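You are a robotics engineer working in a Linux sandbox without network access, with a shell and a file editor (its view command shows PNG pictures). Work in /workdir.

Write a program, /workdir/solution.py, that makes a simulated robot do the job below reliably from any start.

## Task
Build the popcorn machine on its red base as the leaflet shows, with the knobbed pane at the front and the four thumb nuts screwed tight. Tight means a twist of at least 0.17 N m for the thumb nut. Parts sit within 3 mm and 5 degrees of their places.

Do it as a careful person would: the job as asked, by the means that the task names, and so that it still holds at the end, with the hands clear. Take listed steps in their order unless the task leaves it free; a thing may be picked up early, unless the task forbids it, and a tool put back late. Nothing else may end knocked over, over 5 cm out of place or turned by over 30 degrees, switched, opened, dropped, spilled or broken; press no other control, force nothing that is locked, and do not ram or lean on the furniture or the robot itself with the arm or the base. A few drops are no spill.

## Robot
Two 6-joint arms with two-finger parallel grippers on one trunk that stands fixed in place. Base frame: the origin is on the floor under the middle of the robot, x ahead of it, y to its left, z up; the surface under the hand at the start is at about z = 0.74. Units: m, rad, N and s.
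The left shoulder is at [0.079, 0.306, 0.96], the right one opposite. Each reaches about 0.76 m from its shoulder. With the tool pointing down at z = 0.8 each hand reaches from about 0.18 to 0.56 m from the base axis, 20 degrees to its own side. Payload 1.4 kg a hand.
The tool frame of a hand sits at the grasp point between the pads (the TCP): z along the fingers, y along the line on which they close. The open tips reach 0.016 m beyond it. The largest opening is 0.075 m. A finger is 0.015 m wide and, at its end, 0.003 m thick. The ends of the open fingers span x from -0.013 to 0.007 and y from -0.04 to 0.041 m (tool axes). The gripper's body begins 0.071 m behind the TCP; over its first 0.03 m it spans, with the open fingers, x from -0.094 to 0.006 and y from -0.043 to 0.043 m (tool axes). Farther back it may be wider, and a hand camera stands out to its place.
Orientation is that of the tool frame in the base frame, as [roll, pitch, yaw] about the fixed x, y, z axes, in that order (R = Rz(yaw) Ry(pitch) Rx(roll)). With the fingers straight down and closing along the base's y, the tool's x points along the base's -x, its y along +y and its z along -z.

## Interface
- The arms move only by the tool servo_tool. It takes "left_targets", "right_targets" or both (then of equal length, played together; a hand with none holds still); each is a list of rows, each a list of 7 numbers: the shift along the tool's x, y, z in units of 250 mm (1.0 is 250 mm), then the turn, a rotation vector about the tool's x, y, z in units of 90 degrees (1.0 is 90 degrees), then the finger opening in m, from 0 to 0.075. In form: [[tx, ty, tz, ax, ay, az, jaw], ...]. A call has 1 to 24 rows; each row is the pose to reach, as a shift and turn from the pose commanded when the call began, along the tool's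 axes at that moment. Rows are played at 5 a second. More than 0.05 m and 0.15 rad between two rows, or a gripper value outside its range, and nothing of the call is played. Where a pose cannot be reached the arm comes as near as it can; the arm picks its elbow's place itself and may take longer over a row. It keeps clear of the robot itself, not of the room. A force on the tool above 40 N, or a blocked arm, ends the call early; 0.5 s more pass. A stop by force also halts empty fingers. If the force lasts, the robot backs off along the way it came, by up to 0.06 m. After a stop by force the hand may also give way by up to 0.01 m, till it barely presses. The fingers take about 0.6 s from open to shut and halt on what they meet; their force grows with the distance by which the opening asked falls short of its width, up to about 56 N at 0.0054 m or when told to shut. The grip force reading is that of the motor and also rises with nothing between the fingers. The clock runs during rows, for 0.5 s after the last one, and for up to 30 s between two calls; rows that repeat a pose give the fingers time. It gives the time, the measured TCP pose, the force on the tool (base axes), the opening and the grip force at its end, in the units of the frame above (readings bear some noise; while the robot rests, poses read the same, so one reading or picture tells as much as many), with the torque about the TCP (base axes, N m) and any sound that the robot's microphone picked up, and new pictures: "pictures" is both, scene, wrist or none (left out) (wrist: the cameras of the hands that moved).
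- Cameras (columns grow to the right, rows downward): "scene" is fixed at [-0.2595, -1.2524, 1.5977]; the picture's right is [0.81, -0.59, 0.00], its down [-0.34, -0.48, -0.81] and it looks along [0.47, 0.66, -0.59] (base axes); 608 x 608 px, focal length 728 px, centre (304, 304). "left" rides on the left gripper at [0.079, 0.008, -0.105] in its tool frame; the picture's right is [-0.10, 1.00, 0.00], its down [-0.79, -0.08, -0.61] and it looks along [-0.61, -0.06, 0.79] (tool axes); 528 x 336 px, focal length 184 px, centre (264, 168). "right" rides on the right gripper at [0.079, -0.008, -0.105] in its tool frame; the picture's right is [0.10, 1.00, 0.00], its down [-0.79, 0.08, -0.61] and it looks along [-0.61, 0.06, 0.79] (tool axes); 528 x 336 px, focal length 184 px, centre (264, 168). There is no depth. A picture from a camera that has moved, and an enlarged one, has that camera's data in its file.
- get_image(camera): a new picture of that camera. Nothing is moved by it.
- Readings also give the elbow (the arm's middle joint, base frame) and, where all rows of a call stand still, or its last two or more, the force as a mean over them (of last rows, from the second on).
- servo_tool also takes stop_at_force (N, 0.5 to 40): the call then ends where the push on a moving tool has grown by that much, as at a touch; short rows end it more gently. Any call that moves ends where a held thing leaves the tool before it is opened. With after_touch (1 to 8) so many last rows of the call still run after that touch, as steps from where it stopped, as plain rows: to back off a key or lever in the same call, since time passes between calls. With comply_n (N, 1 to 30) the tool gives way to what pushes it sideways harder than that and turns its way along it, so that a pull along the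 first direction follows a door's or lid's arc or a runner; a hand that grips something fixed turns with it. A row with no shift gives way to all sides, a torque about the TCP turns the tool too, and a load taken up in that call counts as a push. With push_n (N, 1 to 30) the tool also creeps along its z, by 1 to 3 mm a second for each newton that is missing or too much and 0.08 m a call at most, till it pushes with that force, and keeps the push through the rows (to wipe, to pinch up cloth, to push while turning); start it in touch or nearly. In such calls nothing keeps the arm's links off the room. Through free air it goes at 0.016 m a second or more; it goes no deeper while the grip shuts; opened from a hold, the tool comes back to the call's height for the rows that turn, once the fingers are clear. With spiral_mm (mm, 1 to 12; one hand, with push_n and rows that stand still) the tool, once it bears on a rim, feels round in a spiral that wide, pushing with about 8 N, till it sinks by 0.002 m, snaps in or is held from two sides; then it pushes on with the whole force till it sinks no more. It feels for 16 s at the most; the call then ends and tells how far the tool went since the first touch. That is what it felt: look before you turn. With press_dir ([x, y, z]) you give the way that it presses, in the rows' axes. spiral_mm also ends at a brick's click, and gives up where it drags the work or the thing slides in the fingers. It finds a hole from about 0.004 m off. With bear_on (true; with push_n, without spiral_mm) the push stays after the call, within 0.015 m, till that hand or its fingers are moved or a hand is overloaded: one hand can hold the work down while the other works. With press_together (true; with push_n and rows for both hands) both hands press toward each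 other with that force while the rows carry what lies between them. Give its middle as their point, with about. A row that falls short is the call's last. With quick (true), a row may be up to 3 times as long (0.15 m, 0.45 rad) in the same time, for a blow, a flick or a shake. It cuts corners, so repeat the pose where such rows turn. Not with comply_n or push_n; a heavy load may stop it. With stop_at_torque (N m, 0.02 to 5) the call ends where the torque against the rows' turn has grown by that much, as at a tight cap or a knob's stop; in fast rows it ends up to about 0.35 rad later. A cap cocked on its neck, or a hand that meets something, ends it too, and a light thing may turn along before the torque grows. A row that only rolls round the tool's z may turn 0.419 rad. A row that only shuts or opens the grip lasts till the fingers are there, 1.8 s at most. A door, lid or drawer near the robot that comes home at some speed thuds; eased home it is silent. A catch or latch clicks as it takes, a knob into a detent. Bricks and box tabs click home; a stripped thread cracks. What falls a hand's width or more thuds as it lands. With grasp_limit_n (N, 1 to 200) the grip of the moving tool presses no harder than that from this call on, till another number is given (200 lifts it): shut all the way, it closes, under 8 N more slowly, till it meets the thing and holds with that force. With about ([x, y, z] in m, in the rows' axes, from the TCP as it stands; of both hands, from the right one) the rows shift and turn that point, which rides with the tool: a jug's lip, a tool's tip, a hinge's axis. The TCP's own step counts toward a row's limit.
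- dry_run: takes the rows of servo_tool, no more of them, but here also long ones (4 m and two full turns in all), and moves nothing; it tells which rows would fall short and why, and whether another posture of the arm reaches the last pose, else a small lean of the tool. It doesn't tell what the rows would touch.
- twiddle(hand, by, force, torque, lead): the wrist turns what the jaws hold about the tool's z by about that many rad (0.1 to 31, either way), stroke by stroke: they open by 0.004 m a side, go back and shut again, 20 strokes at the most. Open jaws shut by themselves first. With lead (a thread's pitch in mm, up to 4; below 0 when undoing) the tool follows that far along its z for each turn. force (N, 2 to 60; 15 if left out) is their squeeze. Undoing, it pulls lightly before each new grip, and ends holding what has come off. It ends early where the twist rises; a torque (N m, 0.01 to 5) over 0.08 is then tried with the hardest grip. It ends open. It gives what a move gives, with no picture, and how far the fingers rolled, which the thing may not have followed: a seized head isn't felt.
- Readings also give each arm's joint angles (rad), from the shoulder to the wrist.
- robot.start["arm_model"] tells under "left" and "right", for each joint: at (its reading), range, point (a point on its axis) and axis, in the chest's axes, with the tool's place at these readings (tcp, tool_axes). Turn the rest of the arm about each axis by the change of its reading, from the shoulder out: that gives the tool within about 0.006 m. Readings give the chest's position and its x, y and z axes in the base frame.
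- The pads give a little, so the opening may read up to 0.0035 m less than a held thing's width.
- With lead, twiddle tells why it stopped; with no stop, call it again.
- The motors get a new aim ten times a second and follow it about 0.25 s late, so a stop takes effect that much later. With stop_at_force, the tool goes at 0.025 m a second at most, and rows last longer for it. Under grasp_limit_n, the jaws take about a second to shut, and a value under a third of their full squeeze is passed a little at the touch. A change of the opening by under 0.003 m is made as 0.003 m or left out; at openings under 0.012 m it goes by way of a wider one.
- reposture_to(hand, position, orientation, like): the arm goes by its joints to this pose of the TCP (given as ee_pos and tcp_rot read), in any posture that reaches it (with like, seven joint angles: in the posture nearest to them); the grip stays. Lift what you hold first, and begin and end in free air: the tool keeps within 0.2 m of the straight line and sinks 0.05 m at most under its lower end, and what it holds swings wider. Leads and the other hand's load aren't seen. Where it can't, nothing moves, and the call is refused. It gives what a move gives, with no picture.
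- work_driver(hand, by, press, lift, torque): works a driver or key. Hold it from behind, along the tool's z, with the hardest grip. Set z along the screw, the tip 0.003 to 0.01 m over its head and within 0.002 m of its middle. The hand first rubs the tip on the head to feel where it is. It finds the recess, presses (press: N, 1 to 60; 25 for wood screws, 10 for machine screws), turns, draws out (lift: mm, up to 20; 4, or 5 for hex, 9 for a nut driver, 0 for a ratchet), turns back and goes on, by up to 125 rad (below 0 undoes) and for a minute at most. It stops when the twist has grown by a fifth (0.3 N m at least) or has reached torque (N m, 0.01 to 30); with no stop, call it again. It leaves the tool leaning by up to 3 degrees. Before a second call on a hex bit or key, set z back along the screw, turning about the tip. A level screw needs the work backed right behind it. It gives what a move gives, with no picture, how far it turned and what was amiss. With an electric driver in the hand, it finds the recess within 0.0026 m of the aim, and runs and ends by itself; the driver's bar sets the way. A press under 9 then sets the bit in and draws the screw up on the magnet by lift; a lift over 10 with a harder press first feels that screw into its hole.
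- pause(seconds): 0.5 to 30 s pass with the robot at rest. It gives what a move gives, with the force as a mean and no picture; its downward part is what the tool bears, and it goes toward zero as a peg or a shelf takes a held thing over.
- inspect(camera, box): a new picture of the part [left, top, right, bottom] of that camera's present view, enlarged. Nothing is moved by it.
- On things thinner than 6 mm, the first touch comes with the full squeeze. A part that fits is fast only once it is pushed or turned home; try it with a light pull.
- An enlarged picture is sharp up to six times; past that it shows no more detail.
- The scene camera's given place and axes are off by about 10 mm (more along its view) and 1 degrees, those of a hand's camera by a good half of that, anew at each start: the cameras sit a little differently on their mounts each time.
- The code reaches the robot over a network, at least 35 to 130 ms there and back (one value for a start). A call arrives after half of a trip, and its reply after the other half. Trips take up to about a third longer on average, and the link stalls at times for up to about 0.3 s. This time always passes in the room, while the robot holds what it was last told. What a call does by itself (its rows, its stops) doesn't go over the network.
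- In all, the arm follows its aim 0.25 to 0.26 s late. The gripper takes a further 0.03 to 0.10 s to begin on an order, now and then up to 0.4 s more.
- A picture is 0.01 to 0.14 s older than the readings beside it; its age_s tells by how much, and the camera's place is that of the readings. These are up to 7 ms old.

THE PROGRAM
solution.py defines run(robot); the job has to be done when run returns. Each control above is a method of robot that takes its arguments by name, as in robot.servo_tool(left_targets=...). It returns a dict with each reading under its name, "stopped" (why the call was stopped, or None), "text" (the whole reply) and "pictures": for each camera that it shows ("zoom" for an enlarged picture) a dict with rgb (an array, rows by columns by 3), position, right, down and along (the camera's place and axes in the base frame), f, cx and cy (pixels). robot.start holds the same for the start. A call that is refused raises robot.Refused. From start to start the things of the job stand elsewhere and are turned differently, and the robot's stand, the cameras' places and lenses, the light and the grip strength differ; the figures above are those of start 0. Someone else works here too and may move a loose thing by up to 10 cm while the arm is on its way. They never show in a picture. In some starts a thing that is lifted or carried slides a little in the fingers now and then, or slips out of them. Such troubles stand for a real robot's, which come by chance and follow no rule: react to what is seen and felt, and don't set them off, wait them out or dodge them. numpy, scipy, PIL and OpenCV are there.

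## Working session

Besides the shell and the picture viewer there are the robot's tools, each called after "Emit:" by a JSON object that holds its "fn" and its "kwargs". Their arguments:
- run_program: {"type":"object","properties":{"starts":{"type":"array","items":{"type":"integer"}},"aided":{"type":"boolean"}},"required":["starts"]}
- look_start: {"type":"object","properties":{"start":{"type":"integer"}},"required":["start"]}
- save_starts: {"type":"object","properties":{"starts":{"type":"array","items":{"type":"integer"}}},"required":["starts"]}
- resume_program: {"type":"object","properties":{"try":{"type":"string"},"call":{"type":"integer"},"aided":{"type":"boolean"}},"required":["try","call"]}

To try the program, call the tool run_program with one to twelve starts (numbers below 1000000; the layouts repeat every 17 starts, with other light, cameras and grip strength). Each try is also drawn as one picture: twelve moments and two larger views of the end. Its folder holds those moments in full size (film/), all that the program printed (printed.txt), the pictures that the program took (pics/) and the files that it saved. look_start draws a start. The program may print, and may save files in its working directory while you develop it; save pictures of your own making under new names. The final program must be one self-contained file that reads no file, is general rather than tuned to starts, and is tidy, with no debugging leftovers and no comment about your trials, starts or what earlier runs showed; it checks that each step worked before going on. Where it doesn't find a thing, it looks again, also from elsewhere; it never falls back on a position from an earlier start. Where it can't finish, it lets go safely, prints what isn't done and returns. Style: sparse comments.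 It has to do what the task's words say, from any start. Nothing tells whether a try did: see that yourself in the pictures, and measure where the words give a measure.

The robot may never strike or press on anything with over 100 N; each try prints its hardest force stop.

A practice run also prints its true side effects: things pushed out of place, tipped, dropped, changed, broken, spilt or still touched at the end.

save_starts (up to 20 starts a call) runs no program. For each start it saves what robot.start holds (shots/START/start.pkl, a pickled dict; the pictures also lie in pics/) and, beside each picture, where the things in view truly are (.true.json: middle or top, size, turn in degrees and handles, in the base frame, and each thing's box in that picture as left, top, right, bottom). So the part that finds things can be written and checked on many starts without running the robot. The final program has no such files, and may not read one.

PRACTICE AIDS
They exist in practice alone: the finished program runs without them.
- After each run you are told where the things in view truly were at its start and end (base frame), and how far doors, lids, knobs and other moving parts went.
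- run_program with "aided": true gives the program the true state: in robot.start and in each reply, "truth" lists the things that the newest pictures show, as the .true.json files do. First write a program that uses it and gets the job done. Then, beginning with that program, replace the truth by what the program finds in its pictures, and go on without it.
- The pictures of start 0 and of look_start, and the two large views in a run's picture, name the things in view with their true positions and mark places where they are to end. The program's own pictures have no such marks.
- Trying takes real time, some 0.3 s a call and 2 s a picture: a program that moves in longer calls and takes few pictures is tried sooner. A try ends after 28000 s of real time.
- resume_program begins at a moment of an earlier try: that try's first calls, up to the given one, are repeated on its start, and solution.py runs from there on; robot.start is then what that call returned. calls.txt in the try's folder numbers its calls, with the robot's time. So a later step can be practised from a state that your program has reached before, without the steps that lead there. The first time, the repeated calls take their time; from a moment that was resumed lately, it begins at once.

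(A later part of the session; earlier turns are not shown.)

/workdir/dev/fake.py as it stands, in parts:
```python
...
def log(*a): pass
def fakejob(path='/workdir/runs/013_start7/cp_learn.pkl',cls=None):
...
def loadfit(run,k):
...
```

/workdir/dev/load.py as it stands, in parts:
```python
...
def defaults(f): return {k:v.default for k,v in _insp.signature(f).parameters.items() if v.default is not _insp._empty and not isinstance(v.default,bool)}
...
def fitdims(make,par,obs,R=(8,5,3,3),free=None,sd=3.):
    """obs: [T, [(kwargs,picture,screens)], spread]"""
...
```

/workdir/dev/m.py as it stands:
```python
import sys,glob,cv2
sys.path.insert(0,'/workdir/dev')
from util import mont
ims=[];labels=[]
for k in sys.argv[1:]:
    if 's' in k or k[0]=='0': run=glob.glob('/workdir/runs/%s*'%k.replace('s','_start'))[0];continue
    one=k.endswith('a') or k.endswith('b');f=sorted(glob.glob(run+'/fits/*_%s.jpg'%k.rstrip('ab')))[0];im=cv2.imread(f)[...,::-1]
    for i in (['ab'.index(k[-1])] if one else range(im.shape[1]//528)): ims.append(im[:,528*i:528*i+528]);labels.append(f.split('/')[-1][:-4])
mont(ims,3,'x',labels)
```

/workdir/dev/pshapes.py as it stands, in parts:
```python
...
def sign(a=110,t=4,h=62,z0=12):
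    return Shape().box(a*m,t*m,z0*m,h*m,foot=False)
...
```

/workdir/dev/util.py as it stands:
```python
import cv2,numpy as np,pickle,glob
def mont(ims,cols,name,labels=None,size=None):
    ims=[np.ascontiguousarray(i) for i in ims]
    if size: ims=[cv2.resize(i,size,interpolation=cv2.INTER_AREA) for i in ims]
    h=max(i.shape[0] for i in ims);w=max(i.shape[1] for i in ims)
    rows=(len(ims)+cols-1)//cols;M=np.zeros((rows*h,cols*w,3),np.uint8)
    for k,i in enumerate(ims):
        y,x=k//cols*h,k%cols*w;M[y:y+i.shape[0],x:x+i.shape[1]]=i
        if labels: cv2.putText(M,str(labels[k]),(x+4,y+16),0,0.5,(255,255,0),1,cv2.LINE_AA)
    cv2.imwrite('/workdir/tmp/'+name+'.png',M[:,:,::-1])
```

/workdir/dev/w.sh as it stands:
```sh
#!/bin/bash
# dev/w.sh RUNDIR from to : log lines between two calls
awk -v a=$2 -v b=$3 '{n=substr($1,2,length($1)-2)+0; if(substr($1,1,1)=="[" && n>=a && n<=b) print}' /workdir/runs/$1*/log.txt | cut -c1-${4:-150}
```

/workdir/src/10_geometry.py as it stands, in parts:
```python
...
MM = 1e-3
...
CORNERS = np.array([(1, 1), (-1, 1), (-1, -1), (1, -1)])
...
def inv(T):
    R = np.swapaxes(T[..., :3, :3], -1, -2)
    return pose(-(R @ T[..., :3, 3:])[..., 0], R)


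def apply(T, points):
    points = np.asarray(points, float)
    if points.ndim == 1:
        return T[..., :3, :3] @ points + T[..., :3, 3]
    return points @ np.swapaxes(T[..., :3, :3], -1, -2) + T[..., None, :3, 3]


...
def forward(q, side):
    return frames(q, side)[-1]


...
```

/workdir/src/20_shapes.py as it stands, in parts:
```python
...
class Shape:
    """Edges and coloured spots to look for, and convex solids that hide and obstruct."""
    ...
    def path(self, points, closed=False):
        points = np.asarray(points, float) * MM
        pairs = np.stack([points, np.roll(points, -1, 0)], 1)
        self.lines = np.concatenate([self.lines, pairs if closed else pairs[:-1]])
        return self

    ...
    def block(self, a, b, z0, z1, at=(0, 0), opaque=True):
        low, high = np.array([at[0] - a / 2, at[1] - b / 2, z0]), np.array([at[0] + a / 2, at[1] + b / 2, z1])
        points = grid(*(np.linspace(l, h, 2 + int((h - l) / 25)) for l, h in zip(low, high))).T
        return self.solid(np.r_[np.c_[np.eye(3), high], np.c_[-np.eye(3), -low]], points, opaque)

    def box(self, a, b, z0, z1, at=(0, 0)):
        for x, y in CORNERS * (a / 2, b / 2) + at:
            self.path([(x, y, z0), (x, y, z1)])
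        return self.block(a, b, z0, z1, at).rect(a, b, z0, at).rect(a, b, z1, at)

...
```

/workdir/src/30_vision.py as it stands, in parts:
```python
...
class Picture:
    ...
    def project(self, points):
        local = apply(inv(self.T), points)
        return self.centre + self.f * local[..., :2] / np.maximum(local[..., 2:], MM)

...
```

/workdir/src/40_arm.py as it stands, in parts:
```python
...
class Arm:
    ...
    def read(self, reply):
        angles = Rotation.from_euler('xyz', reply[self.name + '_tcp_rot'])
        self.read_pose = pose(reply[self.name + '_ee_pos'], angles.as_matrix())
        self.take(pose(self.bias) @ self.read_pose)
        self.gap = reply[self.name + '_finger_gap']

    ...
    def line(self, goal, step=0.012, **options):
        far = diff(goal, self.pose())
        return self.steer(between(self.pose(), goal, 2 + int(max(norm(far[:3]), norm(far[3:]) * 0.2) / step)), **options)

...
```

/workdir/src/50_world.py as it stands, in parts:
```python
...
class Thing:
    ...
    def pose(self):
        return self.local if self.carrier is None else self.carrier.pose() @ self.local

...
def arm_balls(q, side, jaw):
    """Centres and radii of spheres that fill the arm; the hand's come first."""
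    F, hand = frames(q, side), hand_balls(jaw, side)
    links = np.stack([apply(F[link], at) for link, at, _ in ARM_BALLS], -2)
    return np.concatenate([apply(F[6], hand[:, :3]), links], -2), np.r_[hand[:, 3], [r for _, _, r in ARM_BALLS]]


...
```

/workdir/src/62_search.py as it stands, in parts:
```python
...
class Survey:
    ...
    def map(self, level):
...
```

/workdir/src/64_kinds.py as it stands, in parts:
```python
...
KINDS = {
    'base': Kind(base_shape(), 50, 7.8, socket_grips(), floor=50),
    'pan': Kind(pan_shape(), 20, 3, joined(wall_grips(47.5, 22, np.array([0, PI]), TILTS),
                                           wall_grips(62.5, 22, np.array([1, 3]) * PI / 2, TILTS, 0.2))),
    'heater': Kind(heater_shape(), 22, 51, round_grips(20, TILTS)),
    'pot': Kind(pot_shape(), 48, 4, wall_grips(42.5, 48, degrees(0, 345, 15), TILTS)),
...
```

View /workdir/tmp/x.png

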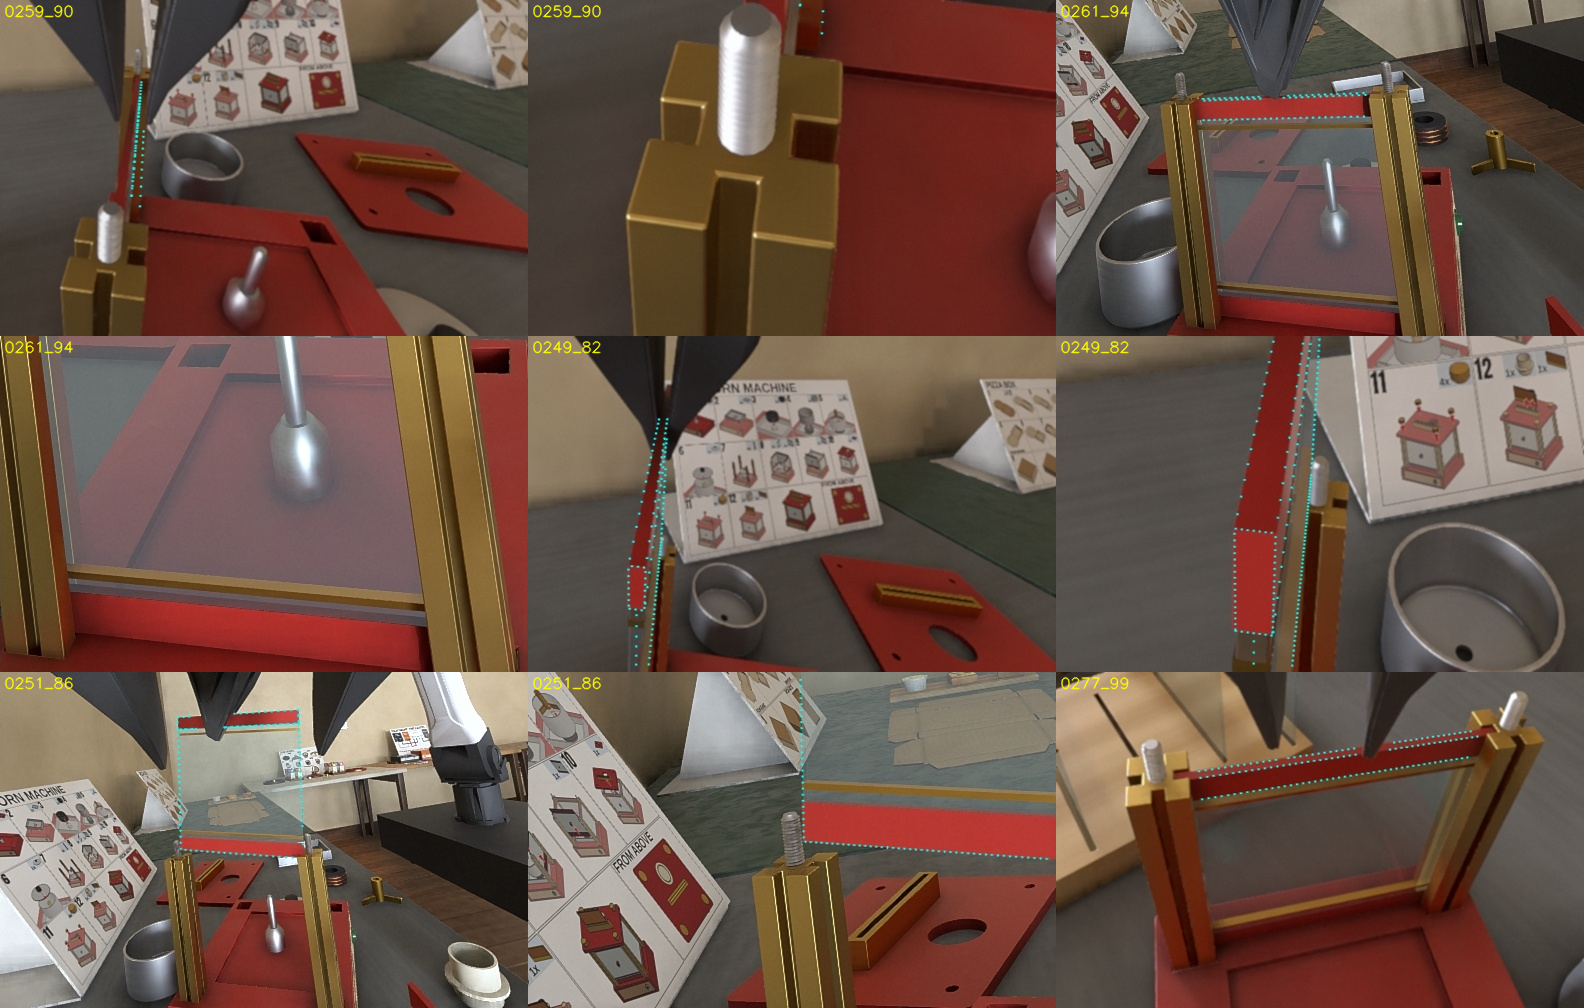

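```bash
cd /workdir && cat dev/t35.py; cat > dev/t40.py <<'E'
exec(open('/workdir/dev/fake.py').read())
sys.path.insert(0,'/workdir/dev')
from util import mont
ims=[]
for run,k,v in [('030_start20',86,0),('030_start20',86,1),('030_start20',258,0),('030_start20',125,0)]+[tuple(a.split(',')[:1])+tuple(map(int,a.split(',')[1:])) for a in sys.argv[1:]]:
    name,T,prior,score,views=loadfit(run,k);p=views[v][1];a=KINDS[name[:-2]].shape.hull[:,0].max()*1000+5
    eye=apply(inv(T),p.T[:3,3]);xs,zs=np.meshgrid(np.arange(-a,a,.25),np.arange(135,-6,-.25))
    px=p.project(apply(T,np.c_[xs.ravel(),np.full(xs.size,1.5*np.sign(eye[1])),zs.ravel()]*MM)).reshape(*xs.shape,2).astype(np.float32)
    im=cv2.remap(p.rgb,px[...,0],px[...,1],cv2.INTER_CUBIC)
    for z in range(0,131,5): cv2.line(im,(0,int((135-z)*4)),(8 if z%10 else 16,int((135-z)*4)),(0,255,255))
    ims.append(im);print(name,eye*1000)
H=max(i.shape[0] for i in ims);cv2.imwrite('tmp/x.png',np.hstack(ims)[...,::-1])
E
grep "knobbed pane/" runs/030_start18/log.txt | cut -c1-100 | head -30
```

```text
exec(open('/workdir/dev/fake.py').read())
def nut(d=25,z0=4,z1=14,collar=17,dome=3.5,c0=0):
    s=Shape().cone(d,z0,d,z1).ring(d,z0).ring(d,z1).cone(collar,c0,collar,z0).ring(collar,c0)
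    return s.cone(d,z1,d*.62,z1+dome*.62).drum(d*.62,z1+dome*.62,3,z1+dome)
def cup(d=40.5,h=42,inner=36,flange=53,f0=18.3,f1=21,low=40):
    s=Shape().cone(low,f1,d,h).ring(d,h).ring(inner,h).cone(flange,f0,flange,f1).ring(flange,f1).ring(flange,f0).ring(low,f1)
    return s.drum(36,0,38,f0)
obs=[]
for k in (41,42,43,46,52,58):
    n,T,prior,sc,views=loadfit('029_start18',k);obs.append([T@up(-.0035),[({},p,s) for _,p,s in views],[.003]*3+[.03,.03,.001]])
par=defaults(nut);r=fitdims(nut,par,obs,R=(5,4,3,3),free=['z0','z1','collar','dome']);print(r)
par=r if isinstance(r,dict) else r[0]
ims=[draw((nut(**par),o[1][-1][1],o[1][-1][2]),o[0]) for o in obs[:4]]
obs=[]
for run,ks in (('029_start21',range(1,12)),('029_start19',(1,2,5,6,7,8,9)),('029_start18',(1,2,3,4,5))):
    for k in ks:
        try: n,T,prior,sc,views=loadfit(run,k)
        except Exception: continue
        if n[:3]=='cup': obs.append([T@up(-.001),[({},p,s) for _,p,s in views],[.002]*3+[.01,.01,.001]])
par=defaults(cup);r=fitdims(cup,par,obs,R=(5,4,3,3),free=['inner','flange','f0','f1','low']);print(r)
par=r if isinstance(r,dict) else r[0]
ims+=[draw((cup(**par),o[1][-1][1],o[1][-1][2]),o[0]) for o in (obs[1],obs[2],obs[8],obs[-3],obs[-1])]
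mont([i[::-1,::-1] for i in ims],3,'x')
[910]    fit 0910_155 knobbed pane/r 0.46 0.17 [-2.8  0.5  0.6  0.3 -1.4  9.1]
[914]    fit 0914_156 knobbed pane/r 0.47 0.11 [ 2.   0.2  0.5  0.   0.2 11.9]
[919]    fit 0919_157 knobbed pane/r 0.49 0.73 [-0.3  0.7  2.  15.2  2.4 -8.4]
[923]    fit 0923_158 knobbed pane/r 0.58 0.51 [-1.7 -0.4  0.2 -5.5  6.3 -5. ]
[927]    fit 0927_160 knobbed pane/r 0.44 0.45 [ -8.4   5.4  -7.6  43.9  83.8 -10.4]
[929]    fit 0929_164 knobbed pane/l 0.62 0.50 [ 11.1  -2.6   4.2 -45.5 -67.3  24.2]
[933]    fit 0933_168 knobbed pane/r 0.41 0.52 [ -0.7   0.   -0.7   7.2  15.7 -12.7]
[935]    fit 0935_172 knobbed pane/l 0.69 1.00 [  2.4   2.6   1.2 -10.5 -17.    6.5]
[938]    fit 0938_176 knobbed pane/r 0.45 0.17 [-7.9  2.9  2.6  1.9  8.6 19.7]
[940]    fit 0940_180 knobbed pane/l 0.75 1.00 [  6.   -0.   -1.8  -7.7 -20.3  -6.2]
[944]    fit 0944_184 knobbed pane/r 0.42 0.53 [  5.   -3.    1.   -9.4 -25.9 -11. ]
[946]    fit 0946_188 knobbed pane/l 0.63 1.00 [-4.5 -1.1 -1.4  6.7 24.6  6. ]
[956]    fit 0956_192 knobbed pane/r 0.00 0.00 [  51.5  -20.6  -18.7 -175.7 -469.    35.3]
[958]    fit 0958_196 knobbed pane/l 0.63 1.00 [ -2.3  -6.7  -1.8 -18.6  11.2  -4.7]
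[961]    fit 0961_200 knobbed pane/r 0.00 0.00 [  51.7  -19.5  -17.7 -171.  -469.9   24.3]
[963]    fit 0963_204 knobbed pane/l 0.66 1.00 [-0.8 -2.1  0.  -4.9  2.4 -0.1]
[966]    fit 0966_208 knobbed pane/r 0.41 0.22 [  4.   -1.5   0.2  -3.8 -37.4   6.4]
[968]    fit 0968_212 knobbed pane/l 0.67 1.00 [-3.5  0.6  1.4  8.9 24.9 -0.9]
[971]    fit 0971_216 knobbed pane/r 0.00 0.00 [  53.6  -22.3  -16.9 -186.4 -477.    29. ]
[973]    fit 0973_220 knobbed pane/l 0.67 1.00 [0.5 0.7 2.1 2.5 0.3 1. ]
[977]    fit 0977_224 knobbed pane/r 0.00 0.00 [  55.1  -24.6  -18.7 -208.4 -484.6   30.3]
[979]    fit 0979_228 knobbed pane/l 0.66 1.00 [ 1.3  4.5  0.7 10.1 -3.5  3.7]
[990]    fit 0990_232 knobbed pane/r 0.60 0.11 [ -6.4   1.    3.1 -17.3 -22.7 -11.2]
[992]    fit 0992_236 knobbed pane/l 0.67 1.00 [ 0.1  0.1 -1.7 -4.4  2.1  0.1]
```

```bash
cd /workdir && python dev/t40.py 030_start18,180,0 && cp tmp/x.png tmp/y.png && python dev/m.py 030s18 155 157 160a 164 180 192a 236
```

```text
narrow pane/l [  85.622 -261.615   95.868]
narrow pane/l [  85.622 -261.615   95.868]
wide pane/l [ -76.567 -144.382  253.373]
narrow pane/l [ 115.884 -258.686   99.46 ]
knobbed pane/l [ 137.779 -213.986   88.724]
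```

View /workdir/tmp/y.png

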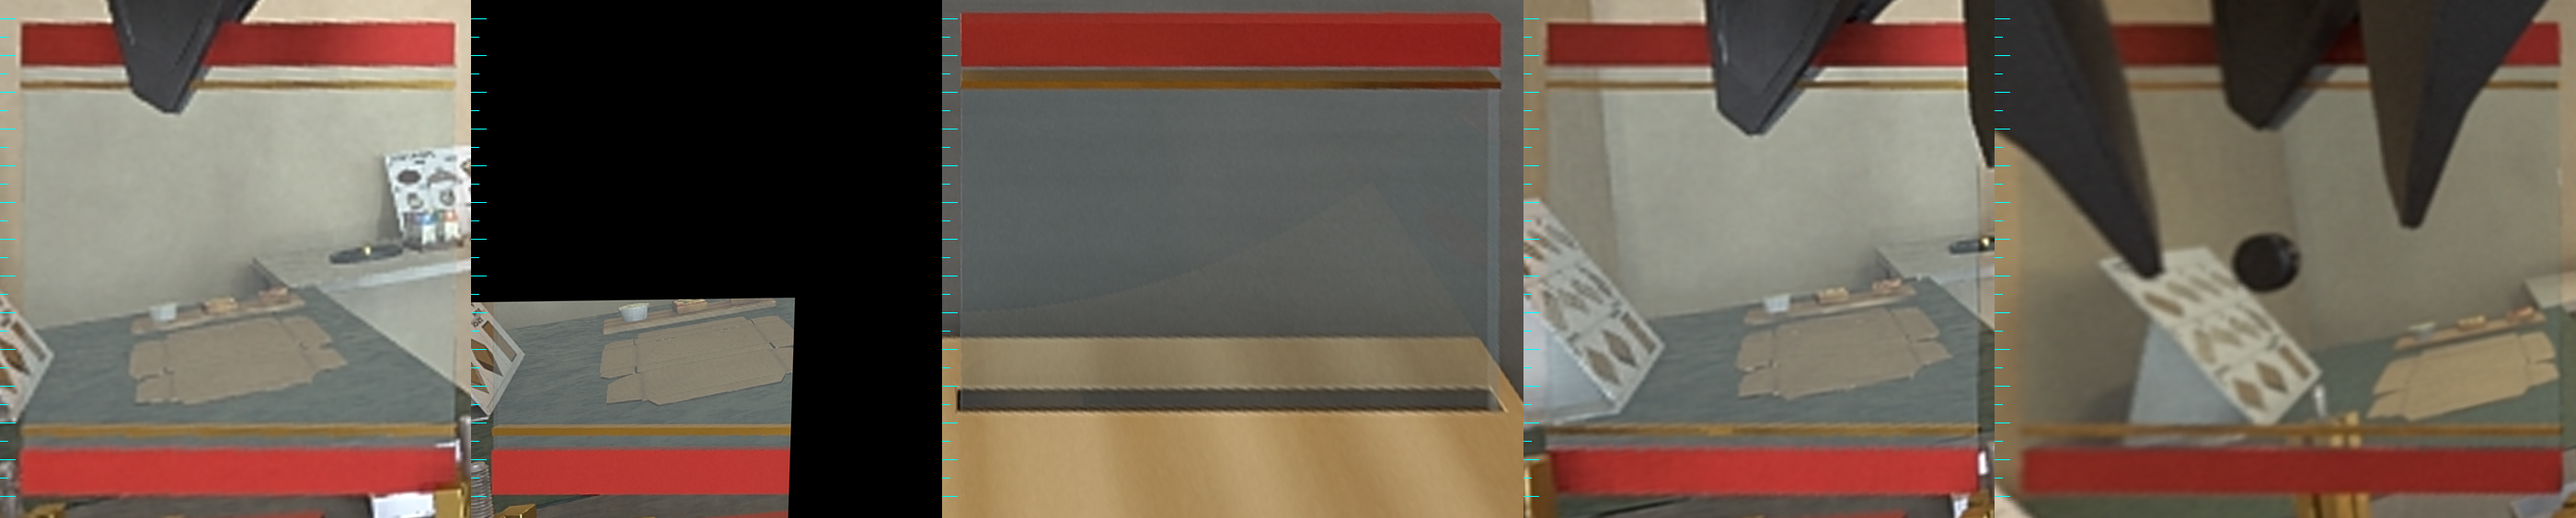

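View /workdir/tmp/x.png

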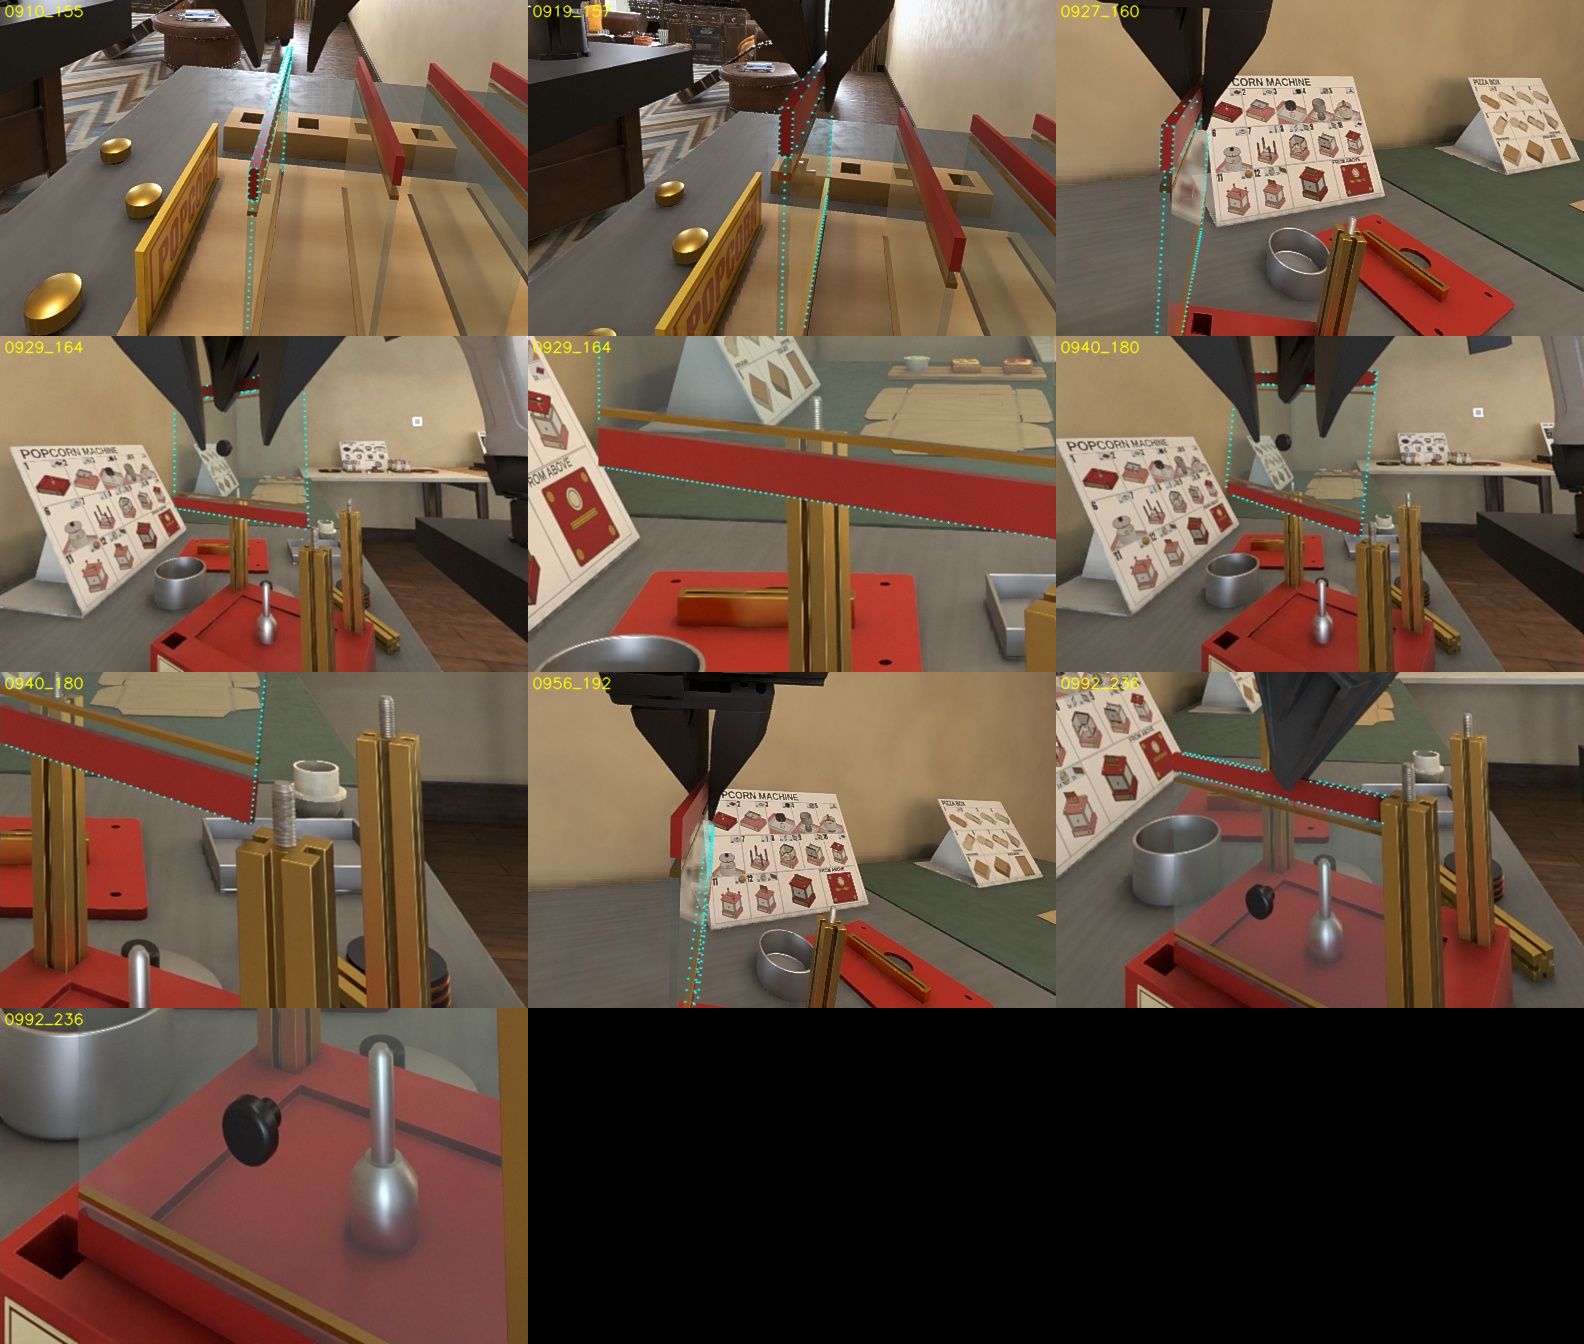

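```bash
cd /workdir && cat > dev/t41.py <<'E'
exec(open('/workdir/dev/fake.py').read())
np.set_printoptions(precision=0,suppress=True,linewidth=200)
for f in ['18/cp_trouble_0252','18/cp_trouble_0995','18/cp_trouble_1003','18/cp_trouble_1023','21/cp_trouble_0568','21/cp_trouble_0606','22/cp_trouble_0655']:
    try: job=fakejob('runs/030_start%s.pkl'%f)
    except Exception as e: print(f,e);continue
    L,R=job.left,job.right
    (a,ra),(b,rb)=arm_balls(L.q,1,L.gap),arm_balls(R.q,-1,R.gap)
    D=cdist(a,b)-ra[:,None]-rb;print(f,'gaps',round(L.gap*1000),round(R.gap*1000),L.pose()[:3,3]*1000,R.pose()[:3,3]*1000)
    for k in np.argsort(D,None)[:3]:
        i,j=np.unravel_index(k,D.shape);print('   %.0f'%(D[i,j]*1000),i-len(a),apply(inv(forward(L.q,1)),a[i])*1000,round(ra[i]*1000),j-len(b),apply(inv(forward(R.q,-1)),b[j])*1000,round(rb[j]*1000))
E
python dev/t41.py
```

```text
18/cp_trouble_0252 gaps 30 24 [ 417.  -34. 1069.] [ 524. -143.  947.]
   16 -42 [-82. -27. -55.] 12 -2 [ -77.  -21. -229.] 40
   17 -52 [-73. -25. -43.] 10 -2 [ -77.  -21. -229.] 40
   22 -21 [-52. -82. -60.] 9 -3 [ -64.  -77. -259.] 40
18/cp_trouble_0995 gaps 29 12 [ 424.   19. 1014.] [405. -48. 920.]
   -6 -21 [-52. -82. -60.] 9 -1 [ -44.    0. -166.] 48
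   -3 -112 [ -6. -16.  14.] 2 -35 [-56.  30. -73.] 20
   -3 -22 [-52. -70. -60.] 9 -1 [ -44.    0. -166.] 48
18/cp_trouble_1003 gaps 29 12 [ 424.   19. 1014.] [404. -48. 921.]
   -7 -21 [-52. -82. -60.] 9 -1 [ -44.   -0. -166.] 48
   -3 -112 [ -6. -16.  14.] 2 -35 [-56.  30. -73.] 20
   -3 -22 [-52. -70. -60.] 9 -1 [ -44.   -0. -166.] 48
18/cp_trouble_1023 gaps 29 12 [ 424.   19. 1014.] [404. -49. 922.]
   -7 -21 [-52. -82. -60.] 9 -1 [ -44.   -0. -166.] 48
   -4 -22 [-52. -70. -60.] 9 -1 [ -44.   -0. -166.] 48
   -3 -112 [ -6. -16.  14.] 2 -35 [-56.  30. -73.] 20
21/cp_trouble_0568 gaps 22 2 [ 256. -150.  993.] [ 367. -144. 1046.]
   38 -17 [-52.  86. -60.] 9 -17 [-52.  87. -60.] 9
   44 -18 [-52.  72. -60.] 9 -17 [-52.  87. -60.] 9
   46 -1 [ -44.   -0. -166.] 48 -8 [ 180.  175. -179.] 50
21/cp_trouble_0606 gaps 22 2 [ 305. -156.  986.] [ 416. -127. 1099.]
   48 -1 [ -44.   -0. -166.] 48 -8 [ 189.  186. -164.] 50
   51 -1 [ -44.   -0. -166.] 48 -7 [ 147.  161. -206.] 50
   59 -38 [-81.  30. -73.] 20 -29 [ -7.  30. -73.] 20
22/cp_trouble_0655 gaps 30 24 [ 424.   10. 1091.] [497. -94. 944.]
   -2 -112 [ -6. -16.  15.] 2 -1 [ -44.   -0. -166.] 48
   -1 -104 [-11. -17.   9.] 2 -1 [ -44.   -0. -166.] 48
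   2 -114 [ -0. -16.  15.] 2 -1 [ -44.   -0. -166.] 48
```

```bash
cd /workdir && python - <<'E'
import cv2,numpy as np
a=[cv2.imread('runs/030_start%s.jpg'%k) for k in('21/trouble_0568','21/trouble_0606','18/trouble_0995')]
cv2.imwrite('tmp/x.png',np.hstack([cv2.resize(i[60:460,60:460],None,fx=1.3,fy=1.3) for i in a]))
E
sed -n 55,61p runs/030_start20/calls.txt | cut -c1-200; dev/w.sh 030_start21 540 582 | grep -v "leans\|CHECKP\| base/\| post/" | cut -c1-150
```

```text
55 68.3 s servo_tool
56 68.4 s inspect
57 71.0 s servo_tool
58 71.1 s inspect
59 72.3 s servo_tool
60 75.8 s servo_tool
61 75.9 s inspect
[540] TRUTH 11 [('post', [-80.0, 66.0, 59.0], 0), ('post', [-81.0, -64.0, 59.0], 0), ('post', [81.0, 66.0, 59.0], 0), ('post', [80.0, -66.0, 59.0], 0)
[540] STEP 12 ('knobbed pane', (0, -65, 0), 0, 130) wall 1014 cpu 155 sim 876
[540] direct knobbed pane 1.58
[544]    fit 0544_194 knobbed pane/r 0.46 0.52 [-2.6  0.4  0.1 -0.2  0.   9.9]
[546]    fit 0546_195 knobbed pane/r 0.61 0.39 [ 0.9  0.9  4.3  0.  -2.5 -5.8]
[553] gap knobbed pane 2.2
[555]    fit 0555_196 knobbed pane/r 0.76 1.00 [  1.7  -1.    1.6 -10.7 -11.    0.6]
[557] view left 0.24 0.98 0.0
[560]    fit 0560_197 knobbed pane/r 0.69 1.00 [  1.8   1.1   0.    9.  -11.2  -1.8]
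[564]    fit 0564_199 knobbed pane/r 0.66 0.31 [  9.2  19.5 -27.7 183.3 -63.6  -6. ]
[566]    fit 0566_203 knobbed pane/l 0.72 0.93 [  -9.8  -20.    11.6 -191.7   68.5    0.1]
[566]    sight [ 2.6  2.6  0.9  2.7  2.  -0.2] [ 1.3  4.6 -5.1 17.3 12.6 14.3] [-0.6 -0.2  2.7 -4.   1.6 -0.8]
[566] hover [ -0.3  -2.6  -6.2 -17.2   3.4  14.2]
[567]   ! servo_tool {'right hand out of reach, approached as far as the arm can': 'row 4 (row 4: the arm would meet the other arm; short by 0.004 m a
[568] TROUBLE the right arm is held back persist>install>seat>slot>hover>reach:773
[569]   ! servo_tool {'right hand out of reach, approached as far as the arm can': 'row 1 (row 1: the arm would meet the other arm; short by 0.007 m a
[570]   ! servo_tool {'right hand out of reach, approached as far as the arm can': 'row 1 (row 1: the arm would meet the other arm; short by 0.009 m a
[571]   ! servo_tool {'right hand out of reach, approached as far as the arm can': 'row 1 (row 1: the arm would meet the other arm; short by 0.008 m a
[572]   ! servo_tool {'right hand out of reach, approached as far as the arm can': 'row 1 (row 1: the arm would meet the other arm; short by 0.009 m a
[573]   ! servo_tool {'right hand out of reach, approached as far as the arm can': 'row 1 (row 1: the arm would meet the other arm; short by 0.009 m a
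[574]   ! servo_tool {'right hand out of reach, approached as far as the arm can': 'row 1 (row 1: the arm would meet the other arm; short by 0.008 m a
[574] direct knobbed pane 0.84
[577] view left 0.33 0.91 0.0
[579]    fit 0579_206 knobbed pane/r 0.61 0.48 [ 10.4  22.9 -17.9 191.8 -78.7   4.3]
[580]   ! servo_tool {'right hand out of reach, approached as far as the arm can': 'row 6 (row 6: joint 4 at its end (1 is at the shoulder); short by 
[581] TROUBLE the right arm is held back persist>install>seat>approach>hover>reach:773
[581] direct knobbed pane inf
[581] pass 3.27 [(32, array([ 442.1,   40.6, 1038.1]), array([-64.,   0.,  70.]), array([1. , 0. , 0.3]), array([-20.7,   0. , 119. ]), array([-0.2,  [ WARN:0@0.009] global loadsave.cpp:275 findDecoder imread_('runs/030_start21/trouble_0568.jpg'): can't open/read file: check file path/integrity
[ WARN:0@0.009] global loadsave.cpp:275 findDecoder imread_('runs/030_start21/trouble_0606.jpg'): can't open/read file: check file path/integrity
[ WARN:0@0.009] global loadsave.cpp:275 findDecoder imread_('runs/030_start18/trouble_0995.jpg'): can't open/read file: check file path/integrity
Traceback (most recent call last):
  File "<stdin>", line 3, in <module>
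TypeError: 'NoneType' object is not subscriptable
```

View /workdir/tmp/x.png

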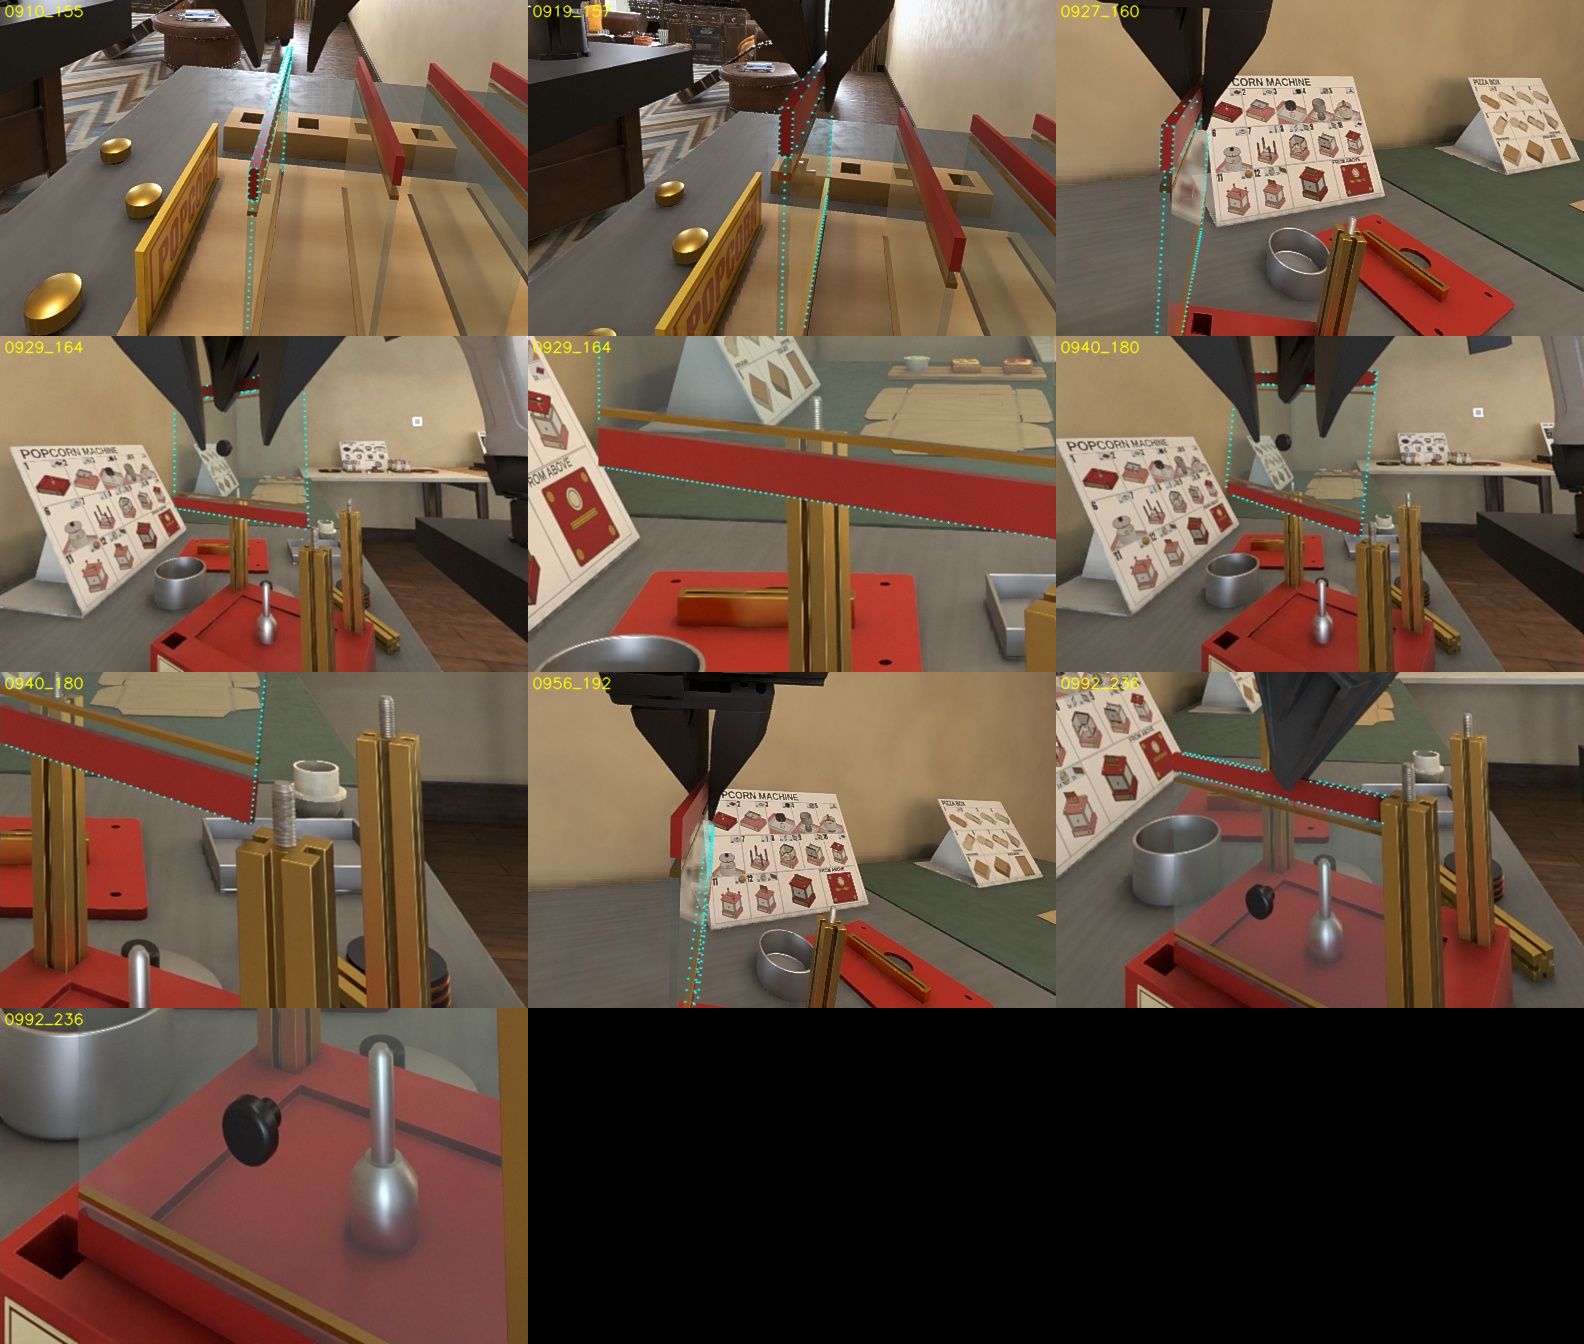

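```bash
cd /workdir && cat > dev/t42.py <<'E'
exec(open('/workdir/dev/fake.py').read())
def pane(a=118,t=3,h=129,s=12,g0=17,g1=19,ts=3.1):
    sh=Shape().block(a,t,0,h,opaque=False)
    for z0,z1 in((0,s),(g0,g1),(h-g1,h-g0),(h-s,h)): sh.box(a,ts,z0,z1)
    for x,y in CORNERS*(a/2,t/2): sh.path([(x,y,g1),(x,y,h-g1)])
    return sh
import re
obs=[]
for run in('030_start20','030_start21'):
    for l in open('runs/%s/log.txt'%run):
        m=re.search(r'fit \d+_(\d+) narrow pane/l (\S+)',l)
        if m and float(m[2])>.6 and len(obs)<24:
            n,T,prior,sc,views=loadfit(run,m[1]);obs.append([T,[({},p,s) for _,p,s in views],[.004]*3+[.03]*3])
print(len(obs));par=defaults(pane);r=fitdims(pane,par,obs,R=(4,3,3,3),free=['s','g0','g1','ts','a']);print(r)
E
python dev/t42.py; sed -n 1,38p dev/load.py
```

```text
24
s=12.20(0.01), g0=16.10(0.01), g1=18.38(0.01), ts=-0.00(0.02), a=118.14(0.08)
{'a': np.float64(118.13574507767215), 't': 3, 'h': 129, 's': np.float64(12.196430472409938), 'g0': np.float64(16.098021201621126), 'g1': np.float64(18.38230654998567), 'ts': np.float64(-0.0003488456815052645)}
import glob,sys,pickle
sys.path.insert(0,'/workdir/dev')
for _f in sorted(glob.glob('/workdir/src/*.py')): exec(compile(open(_f).read(),_f,'exec'))
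np.set_printoptions(precision=3,suppress=True,linewidth=200)
from util import mont
import inspect as _insp
def defaults(f): return {k:v.default for k,v in _insp.signature(f).parameters.items() if v.default is not _insp._empty and not isinstance(v.default,bool)}
def draw(views,T,z=1,gamma=1):
    shape,pic,screens=views
    im=cv2.resize(np.uint8((pic.rgb/255.)**gamma*255),None,fx=z,fy=z,interpolation=cv2.INTER_CUBIC)
    for u,v in edge_points(shape,T,pic,screens,5)[1]: cv2.circle(im,(int(((u+.5)*z-.5)*16),int(((v+.5)*z-.5)*16)),9,(0,255,255),-1,cv2.LINE_AA,4)
    return im
def fitdims(make,par,obs,R=(8,5,3,3),free=None,sd=3.):
    """obs: [T, [(kwargs,picture,screens)], spread]"""
    par=dict(par);keys=free or list(par);T0=[o[0].copy() for o in obs];n=len(keys)
    for reach in R:
        B=[];cache={}
        for m,(T,views,spread) in enumerate(obs):
            for kw,p,sc in views:
                key=str(kw)
                if key not in cache: cache[key]=[make(**kw,**par)]+[make(**kw,**{**par,k:par[k]+.1}) for k in keys]
                sh,*alt=cache[key];pts,px,nr=edge_points(sh,T,p,sc,3)
                if not len(pts): continue
                eye=apply(inv(T),p.T[:3,3]);S=sh.segments(eye);L=apply(inv(T),pts);D=S[:,1]-S[:,0]
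                t=np.clip(((L[:,None]-S[:,0])*D).sum(2)/((D*D).sum(1)+1e-18),0,1);i=norm(S[:,0]+t[...,None]*D-L[:,None],axis=2).argmin(1);t=t[np.arange(len(i)),i][:,None]
                J=np.zeros((len(pts),n+6*len(obs)));J[:,n+6*m:n+6*m+6]=edge_jacobian(p,T,pts,nr)
                for k,a in enumerate(alt):
                    A=a.segments(eye)[i];J[:,k]=((p.project(apply(T,A[:,0]+t*(A[:,1]-A[:,0])))-px)*nr).sum(1)/.1
                B.append((J,*edge_candidates(p,px,nr,reach+2)))
        J,C,Q=map(np.concatenate,zip(*B));d=np.zeros(J.shape[1])
        P=np.diag(np.concatenate([[sd]*n]+[o[2] for o in obs])**-2.);e=np.concatenate([[0]*n]+[diff(a,o[0]) for a,o in zip(T0,obs)])
        for sig in np.geomspace(reach/2,max(reach/6,.6),10):
            r,w=soft_match(C-(J@d)[:,None],Q,sig);H=J.T@(J*w[:,None])+P;d+=np.linalg.solve(H,J.T@(w*r)+P@(e-d))
        for k,key in enumerate(keys): par[key]+=d[k]
        for m,o in enumerate(obs): o[0]=nudge(o[0],d[n+6*m:n+6*m+6])
    s=np.sqrt(np.diag(np.linalg.inv(H)))
    print(', '.join('%s=%.2f(%.2f)'%(k,par[k],x) for k,x in zip(keys,s)))
    return par
```

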